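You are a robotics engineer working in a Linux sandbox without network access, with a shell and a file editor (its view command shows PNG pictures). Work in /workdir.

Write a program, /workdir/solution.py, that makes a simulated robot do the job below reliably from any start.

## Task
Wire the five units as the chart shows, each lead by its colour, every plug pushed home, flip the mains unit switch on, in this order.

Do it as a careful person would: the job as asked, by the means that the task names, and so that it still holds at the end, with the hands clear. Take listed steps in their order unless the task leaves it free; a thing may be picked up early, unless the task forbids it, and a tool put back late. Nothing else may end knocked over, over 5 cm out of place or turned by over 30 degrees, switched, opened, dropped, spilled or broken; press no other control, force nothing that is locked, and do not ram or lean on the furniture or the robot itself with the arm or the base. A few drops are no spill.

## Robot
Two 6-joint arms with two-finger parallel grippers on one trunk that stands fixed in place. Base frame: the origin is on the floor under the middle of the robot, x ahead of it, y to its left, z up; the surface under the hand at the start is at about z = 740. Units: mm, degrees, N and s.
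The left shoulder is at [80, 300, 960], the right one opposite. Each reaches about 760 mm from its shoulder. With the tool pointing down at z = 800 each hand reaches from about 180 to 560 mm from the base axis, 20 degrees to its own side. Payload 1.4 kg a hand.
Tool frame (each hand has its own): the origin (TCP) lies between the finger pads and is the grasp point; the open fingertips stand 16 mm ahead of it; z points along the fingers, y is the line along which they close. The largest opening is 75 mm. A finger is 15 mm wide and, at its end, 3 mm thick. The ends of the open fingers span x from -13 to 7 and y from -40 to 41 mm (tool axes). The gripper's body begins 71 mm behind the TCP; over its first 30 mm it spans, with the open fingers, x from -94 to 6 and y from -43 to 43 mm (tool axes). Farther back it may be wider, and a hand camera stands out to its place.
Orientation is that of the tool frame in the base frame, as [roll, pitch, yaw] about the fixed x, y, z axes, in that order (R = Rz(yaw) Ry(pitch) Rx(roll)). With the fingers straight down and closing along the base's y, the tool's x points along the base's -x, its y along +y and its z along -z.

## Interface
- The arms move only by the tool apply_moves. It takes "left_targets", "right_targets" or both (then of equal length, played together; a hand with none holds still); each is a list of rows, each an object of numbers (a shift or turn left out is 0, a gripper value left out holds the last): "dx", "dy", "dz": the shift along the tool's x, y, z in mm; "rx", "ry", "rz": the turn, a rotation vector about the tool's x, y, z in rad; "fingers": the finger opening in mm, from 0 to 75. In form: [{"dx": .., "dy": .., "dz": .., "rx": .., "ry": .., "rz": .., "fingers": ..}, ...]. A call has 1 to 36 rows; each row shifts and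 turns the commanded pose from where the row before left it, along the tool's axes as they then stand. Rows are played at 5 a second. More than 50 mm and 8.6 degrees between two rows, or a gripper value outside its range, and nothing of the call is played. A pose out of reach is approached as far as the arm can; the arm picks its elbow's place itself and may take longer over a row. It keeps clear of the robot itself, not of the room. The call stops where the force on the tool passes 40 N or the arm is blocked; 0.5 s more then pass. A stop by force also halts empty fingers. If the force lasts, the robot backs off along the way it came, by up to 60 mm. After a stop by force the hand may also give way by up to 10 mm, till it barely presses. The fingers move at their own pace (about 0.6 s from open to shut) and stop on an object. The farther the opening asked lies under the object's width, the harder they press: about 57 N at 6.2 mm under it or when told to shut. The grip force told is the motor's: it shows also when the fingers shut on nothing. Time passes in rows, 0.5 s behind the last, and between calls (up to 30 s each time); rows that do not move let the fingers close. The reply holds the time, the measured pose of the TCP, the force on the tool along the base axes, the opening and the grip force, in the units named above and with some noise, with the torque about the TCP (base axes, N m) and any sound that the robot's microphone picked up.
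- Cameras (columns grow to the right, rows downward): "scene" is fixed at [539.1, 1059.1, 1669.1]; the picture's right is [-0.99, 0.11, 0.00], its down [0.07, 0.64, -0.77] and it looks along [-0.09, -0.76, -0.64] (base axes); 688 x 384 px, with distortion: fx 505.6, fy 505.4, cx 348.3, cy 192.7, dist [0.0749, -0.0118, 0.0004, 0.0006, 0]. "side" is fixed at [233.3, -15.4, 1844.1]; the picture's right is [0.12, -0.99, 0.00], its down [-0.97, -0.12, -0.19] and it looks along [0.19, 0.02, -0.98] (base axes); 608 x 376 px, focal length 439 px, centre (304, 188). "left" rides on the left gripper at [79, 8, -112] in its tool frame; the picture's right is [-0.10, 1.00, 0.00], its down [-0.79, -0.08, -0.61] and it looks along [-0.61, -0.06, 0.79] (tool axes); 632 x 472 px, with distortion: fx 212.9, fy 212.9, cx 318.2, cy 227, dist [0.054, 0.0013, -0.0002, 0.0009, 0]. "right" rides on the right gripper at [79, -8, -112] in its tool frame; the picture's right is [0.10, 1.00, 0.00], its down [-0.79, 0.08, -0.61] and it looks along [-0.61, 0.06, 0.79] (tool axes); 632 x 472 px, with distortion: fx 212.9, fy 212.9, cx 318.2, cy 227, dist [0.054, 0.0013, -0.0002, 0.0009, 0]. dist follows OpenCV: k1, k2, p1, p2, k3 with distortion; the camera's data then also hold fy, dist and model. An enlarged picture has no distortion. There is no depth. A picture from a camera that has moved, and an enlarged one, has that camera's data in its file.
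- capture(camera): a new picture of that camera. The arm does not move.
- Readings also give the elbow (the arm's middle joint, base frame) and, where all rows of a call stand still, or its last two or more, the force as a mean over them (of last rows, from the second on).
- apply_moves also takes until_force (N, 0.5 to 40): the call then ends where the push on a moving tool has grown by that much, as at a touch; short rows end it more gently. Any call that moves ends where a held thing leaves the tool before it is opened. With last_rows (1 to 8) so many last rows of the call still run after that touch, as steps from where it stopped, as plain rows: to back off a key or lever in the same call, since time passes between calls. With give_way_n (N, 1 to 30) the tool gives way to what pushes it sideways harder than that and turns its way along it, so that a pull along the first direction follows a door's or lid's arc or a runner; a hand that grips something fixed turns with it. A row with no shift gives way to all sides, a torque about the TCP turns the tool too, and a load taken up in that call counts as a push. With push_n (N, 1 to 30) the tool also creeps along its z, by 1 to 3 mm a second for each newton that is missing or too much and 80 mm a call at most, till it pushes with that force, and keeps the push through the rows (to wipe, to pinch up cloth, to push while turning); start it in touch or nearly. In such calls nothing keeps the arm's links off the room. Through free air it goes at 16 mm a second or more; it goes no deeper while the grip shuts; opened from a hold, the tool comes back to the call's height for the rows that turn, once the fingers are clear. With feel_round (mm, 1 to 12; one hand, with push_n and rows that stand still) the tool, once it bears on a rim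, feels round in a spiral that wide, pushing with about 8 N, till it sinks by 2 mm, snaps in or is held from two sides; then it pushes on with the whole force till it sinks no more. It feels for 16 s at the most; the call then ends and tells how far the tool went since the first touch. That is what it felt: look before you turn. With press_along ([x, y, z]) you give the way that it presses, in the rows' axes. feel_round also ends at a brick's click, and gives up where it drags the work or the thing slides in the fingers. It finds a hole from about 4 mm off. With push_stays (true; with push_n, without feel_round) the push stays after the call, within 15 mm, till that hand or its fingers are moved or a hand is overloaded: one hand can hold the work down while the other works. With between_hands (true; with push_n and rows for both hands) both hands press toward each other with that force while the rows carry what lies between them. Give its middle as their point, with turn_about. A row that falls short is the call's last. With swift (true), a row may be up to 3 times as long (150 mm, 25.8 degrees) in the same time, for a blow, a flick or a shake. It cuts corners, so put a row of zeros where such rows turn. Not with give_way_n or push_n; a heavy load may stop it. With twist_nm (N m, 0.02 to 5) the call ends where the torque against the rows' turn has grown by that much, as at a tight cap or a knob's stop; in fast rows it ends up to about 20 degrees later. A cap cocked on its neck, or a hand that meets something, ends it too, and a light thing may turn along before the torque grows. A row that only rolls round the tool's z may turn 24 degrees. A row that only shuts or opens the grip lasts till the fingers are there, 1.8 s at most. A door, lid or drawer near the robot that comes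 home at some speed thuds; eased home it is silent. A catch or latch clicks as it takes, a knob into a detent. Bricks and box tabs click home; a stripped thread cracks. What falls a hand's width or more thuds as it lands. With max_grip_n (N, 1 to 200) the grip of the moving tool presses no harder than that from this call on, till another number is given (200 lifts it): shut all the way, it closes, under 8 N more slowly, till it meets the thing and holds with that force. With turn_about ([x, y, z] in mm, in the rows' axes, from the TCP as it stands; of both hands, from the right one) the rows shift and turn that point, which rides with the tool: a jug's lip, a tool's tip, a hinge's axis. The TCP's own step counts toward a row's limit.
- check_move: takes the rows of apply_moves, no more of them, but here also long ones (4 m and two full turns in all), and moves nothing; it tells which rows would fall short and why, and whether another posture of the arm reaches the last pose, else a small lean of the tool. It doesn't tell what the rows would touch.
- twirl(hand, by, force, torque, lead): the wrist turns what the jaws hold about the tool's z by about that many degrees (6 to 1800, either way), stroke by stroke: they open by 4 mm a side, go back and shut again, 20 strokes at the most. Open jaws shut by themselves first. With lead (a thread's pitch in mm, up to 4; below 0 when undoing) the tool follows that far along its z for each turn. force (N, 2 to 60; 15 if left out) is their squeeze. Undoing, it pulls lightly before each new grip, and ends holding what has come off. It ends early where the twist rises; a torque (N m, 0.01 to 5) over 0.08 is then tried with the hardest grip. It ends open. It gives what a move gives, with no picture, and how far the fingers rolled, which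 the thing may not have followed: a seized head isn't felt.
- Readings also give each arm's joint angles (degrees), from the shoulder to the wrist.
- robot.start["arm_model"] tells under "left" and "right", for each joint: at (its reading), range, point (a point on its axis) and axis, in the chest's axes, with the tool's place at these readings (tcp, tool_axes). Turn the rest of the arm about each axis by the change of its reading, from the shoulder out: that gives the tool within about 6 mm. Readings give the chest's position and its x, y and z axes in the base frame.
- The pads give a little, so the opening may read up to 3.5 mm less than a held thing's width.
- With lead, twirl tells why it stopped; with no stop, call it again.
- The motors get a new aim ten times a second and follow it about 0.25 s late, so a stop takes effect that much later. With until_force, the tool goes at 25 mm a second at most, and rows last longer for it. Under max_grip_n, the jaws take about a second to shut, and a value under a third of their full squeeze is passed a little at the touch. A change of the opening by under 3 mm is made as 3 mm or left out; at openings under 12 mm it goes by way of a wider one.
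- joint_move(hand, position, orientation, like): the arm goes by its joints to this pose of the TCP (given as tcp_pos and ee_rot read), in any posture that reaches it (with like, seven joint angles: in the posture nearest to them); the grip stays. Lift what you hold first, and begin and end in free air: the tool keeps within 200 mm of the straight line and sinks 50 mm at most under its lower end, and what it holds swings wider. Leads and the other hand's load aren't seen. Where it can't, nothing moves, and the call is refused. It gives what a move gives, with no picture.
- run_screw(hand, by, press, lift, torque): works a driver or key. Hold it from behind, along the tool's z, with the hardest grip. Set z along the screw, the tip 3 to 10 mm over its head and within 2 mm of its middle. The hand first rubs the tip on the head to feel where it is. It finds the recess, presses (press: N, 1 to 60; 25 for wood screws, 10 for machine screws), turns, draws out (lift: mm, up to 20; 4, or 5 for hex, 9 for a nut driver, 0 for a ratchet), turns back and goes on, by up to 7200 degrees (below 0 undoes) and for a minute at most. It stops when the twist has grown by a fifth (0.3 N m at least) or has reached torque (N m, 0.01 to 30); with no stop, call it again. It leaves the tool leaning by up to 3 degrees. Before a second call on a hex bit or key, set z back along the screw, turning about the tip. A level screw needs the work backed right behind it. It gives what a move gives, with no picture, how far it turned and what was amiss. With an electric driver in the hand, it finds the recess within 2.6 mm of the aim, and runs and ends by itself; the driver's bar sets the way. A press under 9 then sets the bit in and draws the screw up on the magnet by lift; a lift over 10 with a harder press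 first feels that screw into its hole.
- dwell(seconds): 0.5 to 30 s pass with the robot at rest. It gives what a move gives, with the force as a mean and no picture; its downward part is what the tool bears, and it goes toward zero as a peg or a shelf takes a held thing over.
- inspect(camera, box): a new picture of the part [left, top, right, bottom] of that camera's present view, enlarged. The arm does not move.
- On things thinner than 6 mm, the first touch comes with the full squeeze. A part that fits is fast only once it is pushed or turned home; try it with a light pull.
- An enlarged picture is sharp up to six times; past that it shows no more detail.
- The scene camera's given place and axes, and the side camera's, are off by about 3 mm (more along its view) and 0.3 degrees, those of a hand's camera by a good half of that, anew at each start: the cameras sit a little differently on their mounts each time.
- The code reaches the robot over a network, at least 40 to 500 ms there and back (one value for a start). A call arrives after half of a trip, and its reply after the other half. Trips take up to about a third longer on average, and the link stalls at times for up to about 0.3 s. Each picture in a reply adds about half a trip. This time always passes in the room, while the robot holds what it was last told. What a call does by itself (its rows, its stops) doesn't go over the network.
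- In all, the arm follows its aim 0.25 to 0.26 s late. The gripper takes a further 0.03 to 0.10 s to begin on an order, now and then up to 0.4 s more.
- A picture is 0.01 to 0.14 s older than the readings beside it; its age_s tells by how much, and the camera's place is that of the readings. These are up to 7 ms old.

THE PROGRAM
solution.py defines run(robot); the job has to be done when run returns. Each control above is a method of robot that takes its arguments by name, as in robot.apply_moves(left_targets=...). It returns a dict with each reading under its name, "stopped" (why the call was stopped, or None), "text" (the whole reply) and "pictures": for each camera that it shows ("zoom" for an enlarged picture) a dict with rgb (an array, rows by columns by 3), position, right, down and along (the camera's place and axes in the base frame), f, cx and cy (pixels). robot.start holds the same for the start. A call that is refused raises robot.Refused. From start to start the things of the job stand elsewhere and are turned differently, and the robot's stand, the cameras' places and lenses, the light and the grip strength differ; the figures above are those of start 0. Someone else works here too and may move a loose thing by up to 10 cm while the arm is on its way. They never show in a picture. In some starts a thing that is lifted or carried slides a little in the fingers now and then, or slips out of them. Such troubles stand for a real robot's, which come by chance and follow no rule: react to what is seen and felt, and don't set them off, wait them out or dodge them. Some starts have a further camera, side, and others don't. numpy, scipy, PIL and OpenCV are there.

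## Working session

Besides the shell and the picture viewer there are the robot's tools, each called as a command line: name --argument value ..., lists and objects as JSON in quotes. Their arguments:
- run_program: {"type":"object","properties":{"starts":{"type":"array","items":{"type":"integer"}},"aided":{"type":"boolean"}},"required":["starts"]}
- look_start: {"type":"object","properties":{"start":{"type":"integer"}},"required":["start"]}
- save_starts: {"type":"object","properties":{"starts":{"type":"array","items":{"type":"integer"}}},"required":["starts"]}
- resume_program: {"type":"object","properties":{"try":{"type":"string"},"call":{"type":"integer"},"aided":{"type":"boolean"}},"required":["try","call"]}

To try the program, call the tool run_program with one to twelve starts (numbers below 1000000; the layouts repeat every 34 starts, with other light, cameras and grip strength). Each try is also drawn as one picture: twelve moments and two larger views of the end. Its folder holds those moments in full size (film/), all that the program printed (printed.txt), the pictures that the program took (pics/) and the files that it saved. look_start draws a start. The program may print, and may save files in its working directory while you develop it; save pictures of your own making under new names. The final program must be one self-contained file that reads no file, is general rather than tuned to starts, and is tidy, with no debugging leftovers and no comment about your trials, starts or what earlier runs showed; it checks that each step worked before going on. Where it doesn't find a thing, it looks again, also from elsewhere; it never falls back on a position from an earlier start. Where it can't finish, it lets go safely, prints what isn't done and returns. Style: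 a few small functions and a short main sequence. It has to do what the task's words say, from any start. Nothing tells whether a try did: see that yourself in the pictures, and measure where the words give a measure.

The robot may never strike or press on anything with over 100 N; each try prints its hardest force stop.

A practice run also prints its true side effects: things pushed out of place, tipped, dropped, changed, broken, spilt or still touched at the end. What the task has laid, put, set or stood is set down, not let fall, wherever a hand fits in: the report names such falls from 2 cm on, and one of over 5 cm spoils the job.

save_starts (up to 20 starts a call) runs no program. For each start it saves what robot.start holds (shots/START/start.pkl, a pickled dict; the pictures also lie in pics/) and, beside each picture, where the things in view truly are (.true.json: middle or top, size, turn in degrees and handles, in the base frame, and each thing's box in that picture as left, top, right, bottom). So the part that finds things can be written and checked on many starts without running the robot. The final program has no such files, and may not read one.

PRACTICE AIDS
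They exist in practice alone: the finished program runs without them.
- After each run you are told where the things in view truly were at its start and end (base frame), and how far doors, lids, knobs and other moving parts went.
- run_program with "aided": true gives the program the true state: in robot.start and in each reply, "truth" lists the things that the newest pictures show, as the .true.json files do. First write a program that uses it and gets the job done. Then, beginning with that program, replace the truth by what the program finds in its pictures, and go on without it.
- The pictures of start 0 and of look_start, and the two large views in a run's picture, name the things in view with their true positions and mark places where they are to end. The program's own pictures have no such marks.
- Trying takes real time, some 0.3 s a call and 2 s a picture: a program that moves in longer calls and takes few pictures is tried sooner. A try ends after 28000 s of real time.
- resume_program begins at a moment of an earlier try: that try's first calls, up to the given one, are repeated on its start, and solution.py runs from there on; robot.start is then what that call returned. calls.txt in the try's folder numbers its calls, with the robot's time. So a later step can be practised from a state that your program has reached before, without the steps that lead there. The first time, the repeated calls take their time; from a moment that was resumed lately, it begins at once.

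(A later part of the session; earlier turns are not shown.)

```bash
cd /workdir && cat src/d_find.py
```

```text
# ---------------------------------------------------------------- finding things

def flat_poses(places):
    """Poses on the table from rows of x, y and heading."""
    poses = np.tile(shift(z=TABLE), (len(places), 1, 1))
    poses[:, :3, :3] = Rotation.from_euler("z", places[:, 2:], degrees=True).as_matrix()
    poses[:, :2, 3] = places[:, :2]
    return poses


def guess_row(views):
    """The row's pose at which the units' colours fit the pictures best."""
    likes = [{colour: likeness(view.rgb, colour) for colour in CHART} for view in views]
    best = np.array([520.0, 0, 0])
    for span in ((160, 200, 20), (20, 25, 4), (5, 6, 1.5)):
        places = best + corners(*(np.linspace(-1, 1, count) for count in (17, 17, 7))) * span
        poses, score = flat_poses(places), 0
        for y, width, depth, top, colour in UNITS.values():
            across, fill = y + np.linspace(-0.47, 0.47, 5) * width, np.array([0.06, 0.5, 0.94])
            points = np.r_[corners(fill * depth, across, [top]), corners([0], across, fill * top)]
            for view, like in zip(views, likes):
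                pixels = view.project(apply_all(poses, points))
                score = score + np.sqrt(0.05 + (sample(like[colour], pixels) * view.shows(pixels)).mean(1))
        best = places[score.argmax()]
    return flat_poses(best[None])[0]


def sight_row(views, expected, origin=(0, 0, 0), filled=(), doubt=10):
    """Where a hand camera sees the row's point that is expected at this pose, and the share of edges that match.

    The first view is the whole picture, the others are enlarged parts. The camera may be turned by some degrees
    against its reading, and the row may be off by the doubt (mm)."""
    view, shape, spread = views[0], row_shape(origin, filled), (15, 15, 15, 3, 3, 3)
    edges = shape(apply(inv(expected), view.eye))[0]
    edges = edges[view.shows(view.project(apply(expected, edges))).any(1)][::2]
    best = expected, 0.0
    for attempt in range(1, 5) if len(edges) > 8 else ():
        pivot = frame(view.pose[:3, :3], view.eye + (expected[:3, 3] - view.eye) * 0.3)
        scatter = np.array([doubt, doubt, doubt, 3, 3, 3]) * (0.7 + 0.3 * attempt)
        pose = search(view, edges, expected, pivot, scatter, (3.5, 2.5, 1.8, 1.2))
        for reaches in ((6, 4, 3), (5, 3, 2)):
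            pose, share = fit_edges([view], shape, pose, pose, spread, reaches)
        best = max(best, (pose, share), key=lambda fit: fit[1])
        if best[1] > 0.88:
            break
    return fit_edges(views, shape, best[0], best[0], spread, (4, 3, 2))


def sight_plug(view, colour, expected, scatter, blurs):
    """Where a close view shows a plug that is expected at this pose, and the share of its edges that match.

    A round plug may lie rolled onto a corner. The blurs (mm) say how coarsely the search begins and how it goes on."""
    shape, scale, fits = plug_shape(colour), view.f[0] / norm(expected[:3, 3] - view.eye), []
    for roll in (0,) if colour == "blue" else (0, 22.5):
        start = expected @ turn(x=roll)
        edges = shape(apply(inv(start), view.eye))[0]
        pose = search(view, edges, start, start, scatter, scale * np.array(blurs), colour)
        fits.append(fit_edges([view], shape, pose, start, scatter, (6, 4, 3, 3)))
    return max(fits, key=lambda fit: fit[1])


def lies_reversed(view, colour, plug):
    """Whether the view shows that the plug's lead leaves it at the other end than this pose says."""
    end = np.sign(apply(inv(plug), view.eye)[0])
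    fan = np.multiply.outer(np.arange(16, 32, 5), np.exp(1j * np.linspace(-0.7, 0.7, 29)))
    points = apply(plug, np.stack([end * (SHOULDER + fan.real), fan.imag, np.full(fan.shape, -1)], -1))
    like = sample(cv2.GaussianBlur(likeness(view.rgb, colour), (0, 0), 3), view.project(points))
    lead = np.mean(like.max(1) - np.percentile(like, 20, axis=1))
    note("  lead", end, round(float(lead), 2))
    return lead > 0.6 if end > 0 else lead < 0.25


MAP_STEP = 2.0
MAP = np.stack(np.broadcast_arrays(*np.ogrid[150:680:MAP_STEP, -560:560:MAP_STEP], TABLE + 8), -1)


def colour_maps(views):
    """The table from above: how much each place looks like each lead's colour, and whether it is in sight."""
    layers, seen = np.zeros(MAP.shape[:2] + (len(CHART) + 1,), np.float32), np.zeros(MAP.shape[:2], bool)
    for view in views:
        pixels = view.project(MAP)
        shown = view.shows(pixels)
        seen |= shown
        for k, image in enumerate([likeness(view.rgb, colour) for colour in CHART] + [view.tone.min(-1)]):
            layers[shown, k] = sample(cv2.GaussianBlur(image, (0, 0), 0.6), pixels)[shown]
    maps = dict(zip(CHART, np.moveaxis(layers, -1, 0).copy()))
    brighter = cv2.morphologyEx(layers[..., -1], cv2.MORPH_TOPHAT, cv2.getStructuringElement(cv2.MORPH_ELLIPSE, (13, 13)))
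    maps["white"] *= np.clip(brighter / 0.25 - 0.4, 0, 1)  # not the table's sheen
    return maps, seen


def stencils(angle):
    """Averaging masks about a plug's middle: its body, its boot, and the places round it that lack its colour."""
    a, b = (np.mgrid[-20:21, -20:21] * MAP_STEP)
    x, y = a * np.cos(angle) + b * np.sin(angle), b * np.cos(angle) - a * np.sin(angle)
    zones = [(x, -11, 11, y, -5, 5), (x, -26, -14, y, -2, 2), (x, -12, 12, y, 10, 15), (x, -12, 12, y, -15, -10),
             (x, 19, 32, abs(y), -1, 8), (x, -30, -19, abs(y), 6, 11)]
    masks = [np.clip(np.minimum.reduce([u - u0, u1 - u, v - v0, v1 - v]) / MAP_STEP + 0.5, 0, 1)
             for u, u0, u1, v, v0, v1 in zones]
    return [(mask / mask.sum()).astype(np.float32) for mask in masks]


HEADINGS = np.arange(-180, 180, 10)
STENCILS = np.array([stencils(np.radians(angle)) for angle in HEADINGS])


def plug_candidates(image, others):
    """The places of a colour map that could be a plug, as (score, pose). Other leads may lie across it."""
    cells = np.argwhere((cv2.blur(image, (5, 5)) > 0.35) & (cv2.blur(image, (19, 19)) < 0.7))
    own, other = (np.lib.stride_tricks.sliding_window_view(np.pad(layer, 20), (41, 41))[tuple(cells.T)]
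                  for layer in (image, np.minimum(others, 1 - image)))
    body, boot, *around = np.tensordot(STENCILS, own, ((2, 3), (1, 2))).transpose(1, 2, 0)
    body_covered, boot_covered = np.tensordot(STENCILS[:, :2], other, ((2, 3), (1, 2))).transpose(1, 2, 0)
    body, boot = body + 0.6 * body_covered, boot + 0.5 * boot_covered
    scores = body + 0.6 * np.minimum(boot, body) - 0.6 * np.max(around, 0) - np.mean(around, 0)
    return [(score.max(), shift(*MAP[tuple(cell)][:2], TABLE + RADIUS) @ turn(z=HEADINGS[score.argmax()]))
            for cell, score in zip(cells, scores) if score.max() > 0.8]


def best_plugs(candidates, count):
    """The best candidates that lie apart."""
    found = []
    for score, pose in sorted(candidates, key=lambda candidate: -candidate[0]):
        if len(found) < count and all(apart(pose, other) > 22 for _, other in found):
            found.append((score, pose))
    return found
```

```bash
cd /workdir && cat src/e_plan.py
```

```text
# ---------------------------------------------------------------- planning

OPENING = 28.0
CARRY = 39.0  # how far a plug is lifted
LANE = 105.0  # how far before the units a plug is carried along them
REACH = {"yellow": 150, "green": 170, "white": 195, "red": 195, "blue": 270}  # slack between a lead's boots


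def grasp(tilt, lean=0, flip=0, back=0):
    """The tool's pose in the frame of a lying plug: leaning back and aside, a fingertip's corner at the table."""
    height = 0.5 - RADIUS + 6 * abs(np.sin(np.radians(tilt))) + 13 * abs(np.sin(np.radians(lean)))
    place = shift(-1.5 - back, 0, height)
    return place @ turn(z=180 * flip) @ turn(x=lean) @ turn(y=-tilt) @ frame(DOWN) @ shift(z=-16)


# Grips with what speaks against each: those that can push a plug in, and those that can move it on the table.
PUSH_GRIPS = [(grasp(40), 0), (grasp(46), 4), (grasp(34), 6)]
MOVE_GRIPS = [(grasp(tilt, lean, flip, back), abs(tilt - 20) / 8 + abs(lean) + 3 * flip + 1.5 * back)
              for tilt in (20, 40, 0, -18) for lean in (0, 14, -14, 28, -28) for flip in (0, 1) for back in (0, 42)]


def by_lead(grip):
    """Whether this grip takes a plug by the lead behind it."""
    return apply(grip, (0, 0, 16))[0] < -SHOULDER


def hand_points():
    """Points on the fingers, the gripper's body, its camera and the wrist, in the tool's frame."""
    parts = [corners(np.linspace(-94, 6, 5), np.linspace(-43, 43, 5), (-71, -100)),
             corners((64, 94), (-22, 0, 22), (-100, -135)), corners((-76, -12), (-32, 32), (-140, -200))]
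    for z in np.linspace(16, -64, 11):
        front = np.interp(z, (-48, -42, -31, 16), (-93, -72, -50, -6))
        outer = OPENING / 2 + np.interp(z, (-50, -8, 16), (25, 7, 3))
        parts.append(corners(np.linspace(front, 6, 6), (-outer, outer), [z]))
    return np.concatenate(parts)


HAND = hand_points()


class Bench:
    """What is known of the table: the row of units, the filled sockets and what lies about."""

    def __init__(self, row):
        self.row, self.filled = row, set()
        self.unsure = set()  # filled sockets whose plug may not be home
        self.loose = []  # (colour, pose)
        self.blanks = []  # (colour, pose) where a close look showed no plug
        self.turned = []  # (colour, pose) where it showed one lying the other way round
        self.setbacks = Counter()
        self.maps = {}

    def free(self, colour):
        return sorted(set(CHART[colour]) - self.filled, key=SOCKETS.get)

    def judge(self, colour, score, pose):
        """A possible plug after what close looks showed there. Its own lead may also hang down there from a socket."""
        def near(places):
            return [place for name, place in places if name == colour and apart(pose, place) < 15]
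        seated = [self.mouth(socket) @ shift(-25, 0, -33) for socket in self.filled & set(CHART[colour])]
        score -= len(near(self.blanks)) + 0.4 * any(apart(pose, place) < 35 for place in seated)
        return score, (near(self.turned) or [pose])[-1]

    def mouth(self, socket):
        return self.row @ shift(0, SOCKETS[socket], SOCKET_Z)

    def boxes(self):
        """What the hands keep off, in the row's frame: the units, what stands on them and the seated plugs."""
        tops = [[(12, y - 30, 0), (depth - 8, y + 30, top + 24)] for y, _, depth, top, _ in UNITS.values()]
        return np.array([*UNIT_BOXES, *tops, *seated_boxes(self.filled)])

    def clearance(self, poses):
        """For each pose of the tool, how far the hand stays off those boxes, the trunk, the side wall and the chart."""
        points, boxes = apply_all(inv(self.row) @ poses, HAND)[:, :, None], self.boxes()
        off_boxes = np.maximum(boxes[:, 0] - points, points - boxes[:, 1]).max(-1).min((1, 2))
        off_walls = np.minimum(points[..., 1] + 620, 125 - points[..., 0]).min((1, 2))
        return np.minimum.reduce([off_boxes, off_walls, apply_all(poses, HAND)[..., 0].min(1) - 175])

    def clutter(self, points, colour):
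        """How much of these points is covered by leads of other colours."""
        cells = ((points[..., 1::-1] - MAP[0, 0, 1::-1]) / MAP_STEP)
        return sample(sum(image for name, image in self.maps.items() if name != colour), cells).mean(-1)

    def route(self, start, end):
        """The poses that a plug is carried through: up, out to the lane before the units, along it and in."""
        def lifted(pose, lane):
            back = max(0.0, (inv(self.row) @ pose)[0, 3] + LANE) if lane else 0.0
            return shift(*(-back * self.row[:2, 0]), self.row[2, 3] + RADIUS + CARRY - pose[2, 3]) @ pose
        return [lifted(start, False), lifted(start, True), lifted(end, True), lifted(end, False), end]

    def fits(self, arm, poses):
        """For each pose of the tool, whether the arm gets there with room to spare."""
        across = np.minimum(poses[:, 1, 3] * arm.side, apply_all(poses, arm.wrist[None])[:, 0, 1] * arm.side)
        good = (arm.leeway(poses) > 7) & (across > -190)
        if good.any():
            good[good] = self.clearance(poses[good]) > 5
        return good

    def passable(self, arm, grip, start, end):
        """Whether the arm can take a plug with this grip and carry it from start to end."""
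        stops = [shift(z=110) @ start, start, *self.route(start, end)]
        return self.fits(arm, np.array(through(stops, 25)) @ grip).all()


def colour_of(socket):
    return next(colour for colour, pair in CHART.items() if socket in pair)


def before(mouth, colour, distance):
    """A plug's pose with its tip that far before a socket's mouth."""
    return mouth @ shift(-distance - PIN[colour] - SHOULDER)


def socket_for(bench, colour, plug):
    """The free socket for a plug, so that the two ends of its lead need not cross."""
    free = bench.free(colour)
    others = [pose for name, pose in bench.loose if name == colour and pose is not plug]
    divide = others[0][1, 3] if others else np.mean([bench.mouth(name)[1, 3] for name in free])
    return free[-1] if plug[1, 3] > divide else free[0]


def pushers(bench, arms, colour, socket):
    """The arms and grips that can push a plug into this socket, the best first."""
    mouth = bench.mouth(socket)
    poses = np.array([before(mouth, colour, distance) for distance in (70, -PIN[colour])])
    options = [(cost - arm.side * mouth[1, 3] / 20, arm, grip) for arm in arms for grip, cost in PUSH_GRIPS
               if arm.leeway(poses @ grip).min() > 7 and arm.side * mouth[1, 3] > -110]
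    return [option[1:] for option in sorted(options, key=lambda option: option[0])]


def plan_direct(bench, arms, colour, plug, socket):
    """An arm and a grip that take the plug from where it lies to its socket, or None."""
    end = before(bench.mouth(socket), colour, 25)
    for arm, grip in pushers(bench, arms, colour, socket):
        if bench.passable(arm, grip, plug, end):
            return arm, grip
    return None


def plan_move(bench, arms, colour, plug, socket):
    """An arm, a grip and a spot to lay the plug on so that it is easier to plug in from there, or None."""
    mouth = bench.mouth(socket)
    across = np.r_[mouth[1, 3] + np.arange(-240, 241, 40), plug[1, 3] + np.arange(-40, 41, 40)]
    places = corners(mouth[0, 3] - np.arange(85, 240, 30), across, np.arange(-120, 121, 20))
    spots = flat_poses(places) @ shift(z=RADIUS)
    cost = (norm(spots[:, :2, 3] - plug[:2, 3], axis=1) / 12 + norm(spots[:, :2, 3] - mouth[:2, 3], axis=1) / 10
            + abs(places[:, 2]) / 5 + 120 * bench.clutter(apply_all(spots, FOOTPRINT), colour))
    ready = np.zeros(len(spots), bool)
    for arm, grip in pushers(bench, arms, colour, socket):
        ready |= np.min([arm.leeway(spots @ turn(z=swing) @ grip) for swing in (-25, 25)], 0) > 7
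    cost += 60 * ~ready
    for anchor in set(CHART[colour]) & bench.filled:
        boots = apply_all(spots, np.array([(-23.0, 0, 0)]))[:, 0]
        cost += 3 * np.maximum(0, norm(boots - apply(bench.mouth(anchor), (-36, 0, 0)), axis=1) - REACH[colour])
    options = []
    for arm, (grip, dislike) in itertools.product(arms, MOVE_GRIPS):
        if bench.fits(arm, np.array([shift(z=z) @ plug @ grip for z in (0, 40, 110)])).all():
            good = np.flatnonzero(arm.leeway(spots @ grip) > 7)
            dislike += 120 * bench.clutter(apply(plug @ grip @ shift(z=16), FINGERPRINT)[None], colour)[0]
            dislike += RANDOM.uniform(0, 30 * bench.setbacks[colour])
            options += [(cost[k] + dislike, arm, grip, spots[k]) for k in good[np.argsort(cost[good])[:25]]]
    for _, arm, grip, spot in sorted(options, key=lambda option: option[0]):
        if bench.passable(arm, grip, plug, spot):
            return arm, grip, spot
    return None


FOOTPRINT = corners(np.arange(-30.0, 41, 5), np.arange(-20, 21, 4), [0])
FINGERPRINT = corners(np.arange(-12.0, 13, 3), np.arange(-15, 16, 3), [0])
Step = namedtuple("Step", "colour plug socket arm grip spot")  # with a spot, the plug is only laid there


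def next_step(bench, arms):
    """The plug to handle next and how: begun leads first, and plugs that lie near the units and free of others."""
    options = []
    for colour, plug in bench.loose:
        socket = socket_for(bench, colour, plug)
        direct = plan_direct(bench, arms, colour, plug, socket) if bench.setbacks[colour] < 2 else None
        cost = (1500 * bench.clutter(apply(plug, FINGERPRINT)[None], colour)[0] - (inv(bench.row) @ plug)[0, 3]
                - 300 * (len(bench.free(colour)) == 1) + 60 * (direct is None) + 100 * bench.setbacks[colour])
        options.append((cost, colour, plug, socket, direct))
    for _, colour, plug, socket, direct in sorted(options, key=lambda option: option[0]):
        plan = (*direct, None) if direct else plan_move(bench, arms, colour, plug, socket)
        if plan:
            return Step(colour, plug, socket, *plan)
    return None
```

```bash
cd /workdir && cat src/f_job.py
```

```text
# ---------------------------------------------------------------- looking over the table

# Places of a hand: x, y (to its own side), z, and how far it leans back.
LOOKOUTS = [(260, 210, 1017, 12), (330, 120, 980, 5), (250, 390, 1000, 8), (370, 260, 950, 0)]
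PARK = (280, 390, 990, 10)


class Trouble(Exception):
    """A step did not work out."""


def station(arm, x, y, z, tilt):
    return shift(x, y * arm.side, z) @ turn(y=-tilt) @ frame(DOWN)


def look_over(arm, lookout):
    """The whole picture from a lookout, and its middle enlarged."""
    arm.travel(station(arm, *lookout))
    if arm.opening > 3:
        arm.grip(0)
    views = [arm.look(), arm.zoom(apply(arm.pose, (0, 0, 280)), 2)]
    arm.hide_in(*views)
    return views


def find_row(arms):
    """The row's pose, from where each hand's camera finds itself against the row."""
    for lookout in LOOKOUTS:
        sights = [look_over(arm, lookout) for arm in arms]
        guess = guess_row([views[0] for views in sights])
        fits = [sight_row(views, guess, doubt=20) for views in sights]
        note("row", [round(share, 2) for _, share in fits])
        if min(share for _, share in fits) > 0.75:
            read = np.array([arm.pose[:2, 3] @ (1, 1j) for arm in arms])
            seen = np.array([(inv(row) @ arm.pose)[:2, 3] @ (1, 1j) for arm, (row, _) in zip(arms, fits)])
            yaw = np.angle((read[0] - read[1]) / (seen[0] - seen[1]))
            origin = read.mean() - seen.mean() * np.exp(1j * yaw)
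            note("row", origin, np.degrees(yaw))
            return shift(origin.real, origin.imag, TABLE) @ turn(z=np.degrees(yaw))
    raise Trouble("the units were not found")


def survey(bench, arms, lookout):
    """Note where the leads and their loose plugs lie now."""
    found, bench.maps = {colour: [] for colour in CHART}, dict.fromkeys(CHART, 0)
    for arm in arms:
        tag(arm, "survey", set(bench.filled), bench.row)
        views = look_over(arm, lookout)
        row, share = sight_row(views, bench.row, filled=bench.filled)
        for view in views:
            view.move(bench.row @ inv(row) if share > 0.65 else np.eye(4))
            for box in bench.boxes():
                view.hide(apply(bench.row, corners(*box.T)))
        maps = {colour: image * (MAP[..., 1] * arm.side > -110) for colour, image in colour_maps(views)[0].items()}
        for colour, image in maps.items():
            bench.maps[colour] = np.maximum(bench.maps[colour], image)
            found[colour] += [bench.judge(colour, score, pose)
                              for score, pose in plug_candidates(image, sum(maps.values()) - image)
                              if pose[1, 3] * arm.side > -70]
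    bench.loose = [(colour, pose) for colour in CHART
                   for score, pose in best_plugs(found[colour], len(bench.free(colour))) if score > 1.0]
    note_survey(bench, arms, found)


# ---------------------------------------------------------------- taking and laying down a plug

COARSE, FINE = (1.5, 0.9, 0.55, 0.3), (0.5, 0.35, 0.25, 0.18)


def holds(arm, grip):
    least, most = (1.5, 11) if by_lead(grip) else (11.3, 15.5)
    return least < arm.opening < most


def make_room(arms, arm, poses):
    """Take the other arm aside if this one is to come near the middle."""
    if min(apply(pose, point)[1] * arm.side for pose in poses for point in (arm.wrist, (0, 0, 0))) < 90:
        other = arms[arm is arms[0]]
        other.travel(station(other, *PARK))


def hover(arm, colour, plug, grip, height, doubt):
    """Bring the open hand over a lying plug. Gives the view from there and the plug's pose in it, or None."""
    tag(arm, "hover", colour, plug, grip)
    arm.settle(shift(z=height) @ plug @ grip, fingers=OPENING)
    view, seen, share = arm.zoom(plug[:3, 3], 4), None, 0.0
    for wide in doubt * np.array([1, 1.4, 1.8]):
        if share < 0.8:
            fit = sight_plug(view, colour, plug, (wide, wide, doubt / 2, 5, 3, doubt * 0.8), COARSE)
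            seen, share = max((seen, share), fit, key=lambda fit: fit[1]) if seen is not None else fit
    note("hover", round(share, 2), d6(gap(seen, plug)).round(1))
    return view, shift(*seen[:3, 3]) @ turn(z=heading(seen)) if share > 0.6 else None


def spot_plug(bench, step):
    """Make sure of a plug from close by. Gives its pose as the hand's camera sees it."""
    colour, plug, _, arm, grip, _ = step
    view, seen = hover(arm, colour, shift(z=-5) @ plug, grip, 41, 10)
    if seen is None:
        bench.blanks.append((colour, plug))
        raise Trouble("no plug where one was seen")
    if lies_reversed(view, colour, seen):
        bench.turned.append((colour, shift(*plug[:3, 3]) @ turn(z=heading(seen) + 180)))
        raise Trouble("the plug lies the other way round")
    _, nearer = hover(arm, colour, seen, grip, 21, 4)
    return seen if nearer is None else nearer


def take(bench, step):
    """Come down round a plug and grip it; failing that, come down behind it and comb other leads off it."""
    _, plug, _, arm, grip, _ = step
    arm.travel(shift(z=110) @ plug @ grip)
    for behind in (0, 24, 42):
        if behind and not bench.fits(arm, np.array([plug @ shift(-behind) @ grip])).all():
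            break
        seen = spot_plug(bench, step)
        tag(arm, "take")
        stops = [shift(*arm.sag[:2], z) @ seen @ shift(-back - 3) @ grip
                 for z, back in ((21, behind), (-9, behind), (-9, 0))]
        arm.play(through([arm.aim, *stops], 4))
        note("take", behind, d6(gap(arm.pose, seen @ grip)).round(1))
        arm.grip(0)
        note("width", arm.opening)
        if holds(arm, grip):
            return seen
        arm.grip(OPENING)
        arm.glide(shift(z=45) @ arm.aim, 10)
    raise Trouble("the fingers did not close on the plug")


def sight_held(arm, colour, grip):
    """The pose, in the tool's frame, of a plug that has just been gripped."""
    tag(arm, "held", colour, grip)
    expected = arm.pose @ inv(grip)
    plug, share = sight_plug(arm.zoom(apply(expected, (15, 0, 0)), 4), colour, expected, (3, 1.5, 2, 5, 3, 1.5), FINE)
    note("held", round(share, 2), d6(gap(inv(expected) @ plug, np.eye(4))).round(1))
    return inv(arm.pose) @ plug


def carry(arm, grip, stops):
    """Carry a plug through these poses."""
    tag(arm, "carry")
    arm.play(through([arm.aim, *(pose @ grip for pose in stops)], 14))
    if arm.stopped or not holds(arm, grip):
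        raise Trouble("the plug was lost or held back on its way")


def let_go(arm, back=0):
    """Open the fingers and rise."""
    arm.grip(OPENING)
    arm.glide(shift(-back, 0, 50) @ arm.aim, 12)
    arm.glide(shift(-back, 0, 55) @ arm.aim, 30)


def recover(bench, arm):
    """Lay down what the hand holds, clear of the units, and rise."""
    tag(arm, "recover")
    if 1.5 < arm.opening < OPENING - 4:
        tips = apply(arm.pose, (0, 0, 16))
        back = np.clip(apply(inv(bench.row), tips)[0] + 110, 0, 110) if tips[2] > TABLE + 15 else 0
        arm.glide(shift(-back) @ arm.aim, 8)
        arm.glide(shift(z=TABLE - 12 - tips[2]) @ arm.aim, 6)
    let_go(arm, 10)


# ---------------------------------------------------------------- plugging in

def sight_fit(bench, arm, colour, socket, mouth, held):
    """Look at the socket and at the plug in the hand. Gives the socket's mouth as seen, the plug in the tool's frame
    and the tool's pose at which the plug's tip just enters."""
    tag(arm, "fit", colour, socket, mouth, held)
    expected = arm.pose @ held
    whole, near = arm.look(), arm.zoom(apply(expected, (15, 0, 0)), 4)
    plug, plug_share = fit_edges([near], plug_shape(colour), expected, expected, (0.7, 0.5, 0.5, 3, 1, 0.5), (5, 3, 3))
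    slid, slid_share = sight_plug(near, colour, expected, (3, 1, 2, 5, 5, 1), FINE)
    if slid_share > plug_share + 0.15:
        note("slid", plug_share, slid_share)
        plug, plug_share = slid, slid_share
    arm.hide_in(whole, near)
    for view in (whole, near):
        view.hide(apply(plug, corners((-40, SHOULDER), (-8, 8), (-8, 8))))
        view.hide(apply(plug, corners((0, SHOULDER + PIN[colour]), (-4, 4), (-4, 4))))
    mouth, share = sight_row([whole, near], mouth, (0, SOCKETS[socket], SOCKET_Z), bench.filled, doubt=5)
    note_fit(bench, arm, colour, socket, mouth, held, plug, plug_share, share)
    if share < 0.5 or plug_share < 0.3:
        raise Trouble("the plug or its socket was not seen")
    held = inv(arm.pose) @ plug
    way = gap(before(mouth, colour, 0) @ inv(unrolled(held)), arm.pose)
    way[:3] = bench.row[:3, :3] @ mouth[:3, :3].T @ way[:3]
    return mouth, held, moved(arm.pose, way)


def press(arm, bases, point, axis, forces, rock=0):
    """Push on a point of the tool with these forces in turn, rocking it by that torque (N mm) so that it can't jam."""
    torques = RANDOM.uniform(-1, 1, (len(bases), 3)) * (0.5, 1, 1) * rock
    torques[-1] = 0
    poses = [arm.pressing(base, point, axis * force, torque) for base, force, torque in zip(bases, forces, torques)]
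    arm.play(arm.shake(poses[:-1], 0.9, 0.7) + poses[-1:])


def advance(arm, start, axis, force, give=0.25):
    """How far the tool has gone along the axis, without what the arm gives (mm for each N) under that force."""
    return (arm.pose - start)[:3, 3] @ axis - give * force * (not arm.stopped)


def feel_in(arm, entry, axis, tip, wide):
    """Rub the pin over its socket's mouth, then push. Gives whether it went in."""
    tag(arm, "feel")
    start, depths = moved(entry, arm.sag), [0]
    rub = np.interp(np.linspace(0, 4, 17), range(5), (0, -1, 0, 1, 0))
    for force, heights in ((3, [0] * 9), (3, rub * wide), (8, [0] * 7), (13, [0] * 9)):
        base = shift(*axis * depths[-1]) @ start
        press(arm, [shift(z=height) @ base for height in heights], tip, axis, [force] * len(heights), 25 * (force - 3))
        depths.append(advance(arm, entry, axis, force))
        note("  feel", force, round(depths[-1], 1), d6(gap(arm.pose, entry)).round(1), arm.force, arm.sounds)
    return "snap" in arm.sounds or depths[-1] - depths[1] > 1.5 or depths[-1] > 3.5


def push_home(arm, grip, entry, axis, tip):
    """Push a pin that has entered ever harder, till it snaps home. Gives whether it did."""
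    tag(arm, "push")
    depth = advance(arm, entry, axis, 13)
    for peak in (16, 19, 22, 25, 28, 30, 30, 30, 32, 32):
        if "snap" in arm.sounds or not holds(arm, grip):
            break
        rest = min(peak, 17)
        forces = [rest, peak, peak, peak, rest, rest, peak, peak, peak, rest, rest]
        press(arm, [shift(*axis * depth) @ moved(entry, arm.sag)] * len(forces), tip, axis, forces, 450)
        depth = advance(arm, entry, axis, rest)
        note("  push", peak, round(depth, 1), d6(gap(arm.pose, entry)).round(1), arm.force, arm.sounds, (arm.stopped or "")[25:60])
    ease(arm)
    return "snap" in arm.sounds


def ease(arm):
    """Stop pushing."""
    arm.play([arm.pose])
    arm.play([arm.pose])


def plug_in(bench, step, held):
    """Line the held plug up with its socket by sight and push it home."""
    colour, _, socket, arm, grip, _ = step
    mouth, axis = shift(z=-5) @ bench.mouth(socket), bench.row[:3, 0]
    entry = before(mouth, colour, 0) @ inv(unrolled(held))
    arm.sag = np.zeros(6)
    arm.sounds.discard("snap")
    for distances, aside, wide in (((22, 5), 0, 3), ((8, 5), 1.5, 6), ((8, 5), -1.5, 6), ((14, 5), 0, 8)):
        for distance in distances:
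            arm.settle(shift(*-axis * distance) @ entry)
            if not holds(arm, grip):
                raise Trouble("the plug slipped out of the fingers")
            mouth, held, entry = sight_fit(bench, arm, colour, socket, mouth, held)
        tip, entry = apply(held, (SHOULDER + PIN[colour], 0, 0)), shift(y=aside) @ entry
        if feel_in(arm, entry, axis, tip, wide):
            home = push_home(arm, grip, entry, axis, tip)
            if home or advance(arm, entry, axis, 0) > 5:
                note("HOME" if home else "NO SNAP")
                bench.filled.add(socket)
                bench.unsure |= set() if home else {socket}
                return let_go(arm, 20)
        note("MISS")
        ease(arm)
    raise Trouble("the plug did not go in")


def sight_seated(bench, arm, colour, socket, grip):
    """Look down on a socket. Gives its mouth as seen, and the plug in it or None."""
    tag(arm, "seated", colour, socket)
    mouth, place = shift(z=-5) @ bench.mouth(socket), before(np.eye(4), colour, -0.7 * PIN[colour])
    arm.settle(shift(z=36) @ mouth @ place @ grip, fingers=OPENING)
    whole, near = arm.look(), arm.zoom((mouth @ place)[:3, 3], 4)
    arm.hide_in(whole, near)
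    mouth, share = sight_row([whole, near], mouth, (0, SOCKETS[socket], SOCKET_Z), bench.filled)
    if share < 0.5:
        raise Trouble("the socket was not seen")
    plug, share = sight_plug(near, colour, mouth @ place, (PIN[colour] / 2, 0.7, 0.7, 5, 3, 2), COARSE)
    note("seated", socket, round(share, 2), d6(gap(inv(mouth) @ plug @ shift(SHOULDER), np.eye(4))).round(1))
    return mouth, plug if share > 0.55 and norm((inv(mouth) @ plug)[1:3, 3]) < 6 else None


def secure(bench, arms, socket, arm, grip):
    """Look at a plug that may not be home, and push it in with a fresh grip if it stands out."""
    colour, axis = colour_of(socket), bench.row[:3, 0]
    over = shift(z=100) @ before(bench.mouth(socket), colour, 0) @ grip
    make_room(arms, arm, [over])
    arm.travel(over)
    mouth, plug = sight_seated(bench, arm, colour, socket, grip)
    if plug is None:
        bench.filled.remove(socket)
    elif apply(inv(mouth) @ plug, (SHOULDER, 0, 0))[0] < -2:
        goal = shift(*plug[:3, 3]) @ frame(mouth[:3, :3]) @ grip
        arm.settle(shift(z=20) @ goal)
        arm.glide(moved(shift(z=-2) @ goal, arm.sag), 4)
        arm.grip(0)
        note("regrip", d6(gap(arm.pose, goal)).round(1), arm.opening)
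        arm.sounds.discard("snap")
        if holds(arm, grip):
            _, held, entry = sight_fit(bench, arm, colour, socket, mouth, sight_held(arm, colour, grip))
            push_home(arm, grip, entry, axis, apply(held, (SHOULDER + PIN[colour], 0, 0)))
        if "snap" not in arm.sounds:
            raise Trouble("the plug is not home")
    bench.unsure.remove(socket)


def handle(bench, arms, step):
    """Take a plug and put it into its socket or on the spot."""
    colour, plug, socket, arm, grip, spot = step
    end = before(bench.mouth(socket), colour, 25) if spot is None else spot
    note_step(step)
    make_room(arms, arm, [plug @ grip, end @ grip])
    seen = take(bench, step)
    held = sight_held(arm, colour, grip) if spot is None else None
    carry(arm, grip, bench.route(seen, end)[:-1])
    if spot is None:
        plug_in(bench, step, held)
    else:
        arm.glide(shift(z=-14) @ spot @ grip, 6)
        let_go(arm)


def try_plug(bench, arms, step):
    try:
        handle(bench, arms, step)
        bench.setbacks[step.colour] = 0
        bench.turned.clear()
    except Trouble as trouble:
        print(f"{step.colour} lead: {trouble}")
        bench.setbacks[step.colour] += 1
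        recover(bench, step.arm)


def try_socket(bench, arms, socket):
    options = pushers(bench, arms, colour_of(socket), socket)
    arm, grip = options[bench.setbacks[socket] % len(options)]
    try:
        secure(bench, arms, socket, arm, grip)
    except Trouble as trouble:
        print(f"{socket} socket: {trouble}")
        bench.setbacks[socket] += 1
    let_go(arm, 20)


def wire(bench, arms):
    """Handle plug after plug, with a new look over the table before each. After a pop, check all that are in."""
    misses = 0
    for _ in range(LIMIT):
        if any("pop" in arm.sounds for arm in arms):
            note("POP")
            bench.unsure |= bench.filled
        for arm in arms:
            arm.sounds.clear()
        if bench.unsure:
            try_socket(bench, arms, min(bench.unsure, key=lambda socket: (bench.setbacks[socket], SOCKETS[socket])))
        elif len(bench.filled) < len(SOCKETS) and misses <= 2 * len(LOOKOUTS):
            survey(bench, arms, LOOKOUTS[misses % len(LOOKOUTS)])
            step = next_step(bench, arms)
            misses = 0 if step else misses + 1
            if step:
                try_plug(bench, arms, step)
            elif misses == len(LOOKOUTS):
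                bench.blanks.clear()
    missing = sorted(set(SOCKETS) - bench.filled | bench.unsure)
    if missing:
        raise Trouble(f"no plug is home in {', '.join(missing)}, and the switch is left off")


LIMIT = 30

# ---------------------------------------------------------------- the switch

KNOB, THROW = (45.0, 0.0, 87.0), 9.0  # the middle of the knob's way in the row's frame; on is to the right


def sight_knob(bench, arm, height):
    """Look at the switch. Gives the middle of its way as the hand's camera sees it, and where along it the knob is."""
    tag(arm, "knob")
    middle = bench.row @ shift(*KNOB)
    arm.settle(shift(-45, 0, height) @ middle @ grasp(42), fingers=40)
    views = [arm.look(), arm.zoom(middle[:3, 3], 3)]
    arm.hide_in(*views)
    seen, share = sight_row(views, middle, KNOB, bench.filled)
    across = np.arange(-24.0, 25)
    points = apply(seen, corners([-7], across, (-3, 0, 3)))
    red = sample(likeness(views[1].rgb, "red"), views[1].project(points)[None]).reshape(-1, 3).mean(1)
    note("knob", round(share, 2), round(float(red.sum()), 1), round(red @ across / (red.sum() + 1e-6), 1), d6(gap(seen, middle)))
    if share < 0.55 or red.sum() < 5:
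        return None, None
    way = bench.row[:3, :3] @ seen[:3, :3].T @ (seen - arm.pose)[:3, 3]
    return frame(bench.row[:3, :3], arm.pose[:3, 3] + way), red @ across / red.sum()


def slide_knob(arm, start, axis, way):
    """Grip the knob at this pose of the tool and push it ever harder, till it has gone its way and stands."""
    arm.settle(shift(z=25) @ start)
    arm.glide(moved(shift(z=-3) @ start, arm.sag), 4)
    arm.grip(0)
    note("knob grip", d6(gap(arm.pose, start)), arm.opening)
    start, gone = arm.pose, [0, 0]
    for peak in (6, 10, 14, 18, 22, 26, 30) if 7 < arm.opening < 16 else ():
        forces = [min(peak, 17), *[peak] * 4, *[min(peak, 17)] * 2]
        press(arm, [shift(*axis * gone[-1]) @ start] * len(forces), (0, 0, 9), axis, forces)
        gone.append(advance(arm, start, axis, forces[-1], give=0.6))
        note("  slide", peak, round(gone[-1], 1), d6(gap(arm.pose, start)).round(1), arm.force, arm.stopped)
        if gone[-2] > way - 3 and gone[-1] - gone[-2] < 1.5:
            break
    ease(arm)
    arm.grip(40)
    arm.glide(shift(z=40) @ arm.aim, 12)


def switch_on(bench, arms):
    """Slide the knob over till it is seen at the end of its way."""
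    middle, grip = bench.row @ shift(*KNOB), grasp(42)
    arm = arms[int(middle[1, 3] < 0)]
    make_room(arms, arm, [middle @ grip])
    arm.travel(shift(-45, 0, 70) @ middle @ grip)
    for height in (35, 35, 45, 28, 55, 35):
        middle, place = sight_knob(bench, arm, height)
        if middle is not None and place < 1 - THROW:
            return
        if middle is not None:
            slide_knob(arm, middle @ shift(y=place) @ grip, -bench.row[:3, 1], place + THROW)
    raise Trouble("the switch was not seen to be on")


def main(robot):
    arms = [Arm(robot, "left"), Arm(robot, "right")]
    try:
        bench = Bench(find_row(arms))
        wire(bench, arms)
        switch_on(bench, arms)
        print("All plugs are home and the switch is on.")
    except Trouble as trouble:
        print(f"Not done: {trouble}.")
    for arm in arms:
        arm.travel(station(arm, *PARK))
```

```bash
cd /workdir && cat w/dev.py w/ej.py w/sum.py w/ed.py w/pic.py; ls w runs
```

```text
import time, pickle
np.set_printoptions(precision=2,suppress=True,linewidth=200)
LOG=[]
def d6(v): return np.asarray(v)*[1,1,1,57.3,57.3,57.3]
class Logged:
    """records every call"""
    def __init__(s,robot): s.r=robot; s.start=robot.start; s.Refused=robot.Refused; s.tag=''
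    def __getattr__(s,n):
        def f(**k):
            r=getattr(s.r,n)(**k); c=dict(r)
            c['pictures']=pack(r)
            LOG.append(dict(call=n,args=k,tag=s.tag,reply=c))
            return r
        return f
def pack(r): return {k:{**v,'rgb':cv2.imencode('.jpg',v['rgb'],[1,97,cv2.IMWRITE_JPEG_SAMPLING_FACTOR,cv2.IMWRITE_JPEG_SAMPLING_FACTOR_444])[1]} for k,v in r.get('pictures',{}).items()}
def save_log(robot):
    pickle.dump([dict(call='start',args={},tag='',reply={**robot.start,'pictures':pack(robot.start)})]+LOG,open('log.pkl','wb'))
def extra(r):
    return ' | '.join(l for l in r['text'].split('\n') if not l.startswith(('left','right','chest','clock')))
def show(tag,a):
    print(len(LOG),tag,a.reply['clock'],a.pose[:3,3],a.reply[a.hand+'_ee_rot'],'F',a.force,a.reply[a.hand+'_wrist_torque'],a.opening,a.stopped or '',extra(a.reply))
def run(robot):
    robot=Logged(robot); t0=time.time()
    try: main(robot)
    finally: save_log(robot); print('real',round(time.time()-t0))


def clock():
    return next((l['reply']['clock'] for l in LOG[::-1] if 'clock' in l['reply']),0)
def note(*a):
    print(len(LOG),'t%.0f'%clock(),*[str(x).replace('np.float64','').replace('np.float32','') for x in a],flush=True)
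def tag(arm,*a): arm.robot.tag=a
def true_plugs(things):
    out=[]
    for t in things:
        if t['name'].endswith(' plug'):
            c=t['name'].split()[0]; P=frame(rotm([0,0,np.radians(t['yaw']+90)]),t['centre'])@shift(t['size'][2]/2-PIN[c]-13); out.append((c,P,t))
    return out
def note_survey(bench,arms,found):
    T=[p for l in LOG[-8:] for p in true_plugs(l['reply'].get('truth',[]) or []) if l['tag'][:1]==('survey',)]
    s=''
    for c in CHART:
        for k,(score,P) in enumerate(best_plugs(found[c],len(bench.free(c))+1)):
            s+=' %s%s(%.0f,%.0f|%.0f %.2f'%('' if k<len(bench.free(c)) else '~',c[0],*P[:2,3],heading(P),score)
            m=[Q for n,Q,t in T if n==c]
            if m and k<len(bench.free(c)):
                Q=min(m,key=lambda Q:apart(P,Q)); e=d6(gap(P,Q))
                if norm(e[:2])>10 or abs(e[5])>15 or abs(e[2])>3: s+=' !%.0f,%.0f,%.0f|%.0f'%(*e[:3],e[5])
            s+=')'
    note('survey',s)
def note_fit(bench,arm,colour,socket,mouth,held,plug,ps,share):
    T=[t for c,P,t in true_plugs(LOG[-1]['reply'].get('truth',[]) or []) if c==colour and t['centre'][2]>760]
    T=sorted(T,key=lambda t:abs(t['centre'][1]-bench.mouth(socket)[1,3]))[:1]
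    note('fit',round(ps,2),round(share,2),'tip',d6(gap(inv(mouth)@plug@shift(13+PIN[colour]),np.eye(4))).round(1),'dheld',d6(gap(inv(held)@inv(arm.pose)@plug,np.eye(4))).round(1),[(t['centre'],t['yaw'],t['tilt']) for t in T])
def note_reply(arm,reply): arm.force=np.array(reply[arm.hand+'_ft_force']); arm.reply=reply
def note_step(s):
    note("==",s.colour,s.plug[:2,3],round(heading(s.plug)),s.socket,s.arm.hand,d6(gap(s.grip@inv(frame(DOWN)),np.eye(4)))[3:],"" if s.spot is None else (s.spot[:2,3],round(heading(s.spot)),'LEAD'*int(by_lead(s.grip))))
import sys,re,glob
for d in sorted(sum((glob.glob('/workdir/runs/'+a+'*') for a in sys.argv[1:]),[])):
    print('##',d[-12:]); out=''
    for l in open(d+'/printed.txt'):
        p=l.split()
        if not p: continue
        if not p[0].isdigit():
            if not l.startswith(' '): out+=' <'+l.strip()[:70]+'>'
            continue
        k=p[2]
        if k=='==':
            m=re.match(r'.*== (\w+) \[(.*?)\] (\S+) (\w+) (\w+) \[(.*?)\](.*)',l); print(out) if out else 0
            out='%s %s %s/%s (%s|%s) g%s%s:'%(p[0],m[1][0],m[4],m[5][0],','.join(x.rstrip('.') for x in m[2].split()),m[3],','.join('%.0f'%float(x) for x in m[6].split()),(' MOVE'+' LEAD'*('LEAD' in l)) if m[7].strip() else '')
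        elif k=='hover': out+=' h'+p[3]
        elif k=='take': out+=(' COMB'+p[3] if p[3]!='0' else '')
        elif k=='width': out+=' w'+p[-1]
        elif k=='lead': out+=' L'+p[-1]+('pin' if p[-2][0]!='-' else '')
        elif k=='slide': out+=' s%s:%s'%(p[3],p[4])
        elif k=='knob': out+=' '+' '.join(p[2:6])[:24] if p[3]!='grip' else ' w'+p[-1]
        elif k=='held': out+=' H'+p[3]
        elif k=='fit': out+=' f%s/%s'%(p[3][1:],p[4][1:])
        elif k=='slid': out+=' SLID'
        elif k=='feel': out+=' '+p[4]+('*' if 'snap' in l else '')
        elif k=='push': out+=' p%s:%s'%(p[3],p[4])+('*' if 'snap' in l else '')+('!' if 'blocked' in l or 'force' in l else '')
        elif k in('survey','settle','row'): pass
        else: out+=' '+' '.join(p[2:5])[:40]
    print(out)
import re
def sub(f,a,b):
    f='/workdir/src/'+f+'.py' if '/' not in f else f
    s=open(f).read(); assert s.count(a)==1,(f,a,s.count(a)); open(f,'w').write(s.replace(a,b))
def put(f,name,new):
    """replace a top-level def or a method"""
    f='/workdir/src/'+f+'.py' if '/' not in f else f
    s=open(f).read(); m=re.search(r'^( *)def '+name+r'\(.*\n(?:(?:\1 +.*)?\n)*',s,re.M); assert m,name
    old=m.group(0); tail=old[len(old.rstrip('\n')):]
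    open(f,'w').write(s[:m.start()]+new.strip('\n')+tail+s[m.end():])
from dv import *
# pic.py run cols scale idx...   (log index of a capture/inspect)
L=loadlog(sys.argv[1]); cols=int(sys.argv[2]); sc=float(sys.argv[3]); idx=[int(a) for a in sys.argv[4:]]; V=list(views(L)); ims=[]
for i in idx:
    v=min(V,key=lambda v:(abs(v.i-i),v.i)); im=cv2.resize(v.rgb[::-1,::-1,::-1] if v.hand in('left','right') else v.rgb[...,::-1],None,fx=sc,fy=sc,interpolation=cv2.INTER_AREA if sc<1 else cv2.INTER_CUBIC); im=(255*(im/255)**.8).astype(np.uint8)
    cv2.putText(im,f'{v.i} {v.hand} {v.tag[:1]}',(3,14),0,.5,(0,255,255),1,cv2.LINE_AA); ims.append(im)
cv2.imwrite('w/m.png',mont(ims,cols))
runs:
003_start0
004_start0
005_start0
006_start1
007_start1
008_start0
009_start0
010_start0
010_start2
010_start3
011_start0
012_start1
012_start11
012_start18
012_start3
012_start30
012_start7
013_start0
014_start0
015_start0
015_start1
016_start0
016_start1
016_start2
016_start3
017_start3
018_start10
018_start14
018_start18
018_start2
018_start3
018_start5
018_start6
018_start7

w:
M.npy
ba.py
dev.py
dv.py
e2.py
e3.py
e4.py
e5.py
e6.py
e7.py
e8.py
e9.py
ed.py
ef.py
ej.py
ek.py
ev.py
fit.py
hov.py
kin.py
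m.png
m1.png
m2.png
mk.sh
mont.py
mp.py
pic.py
pio.py
pl.py
reach.py
sum.py
t.py
tr.py
vis0.py
```

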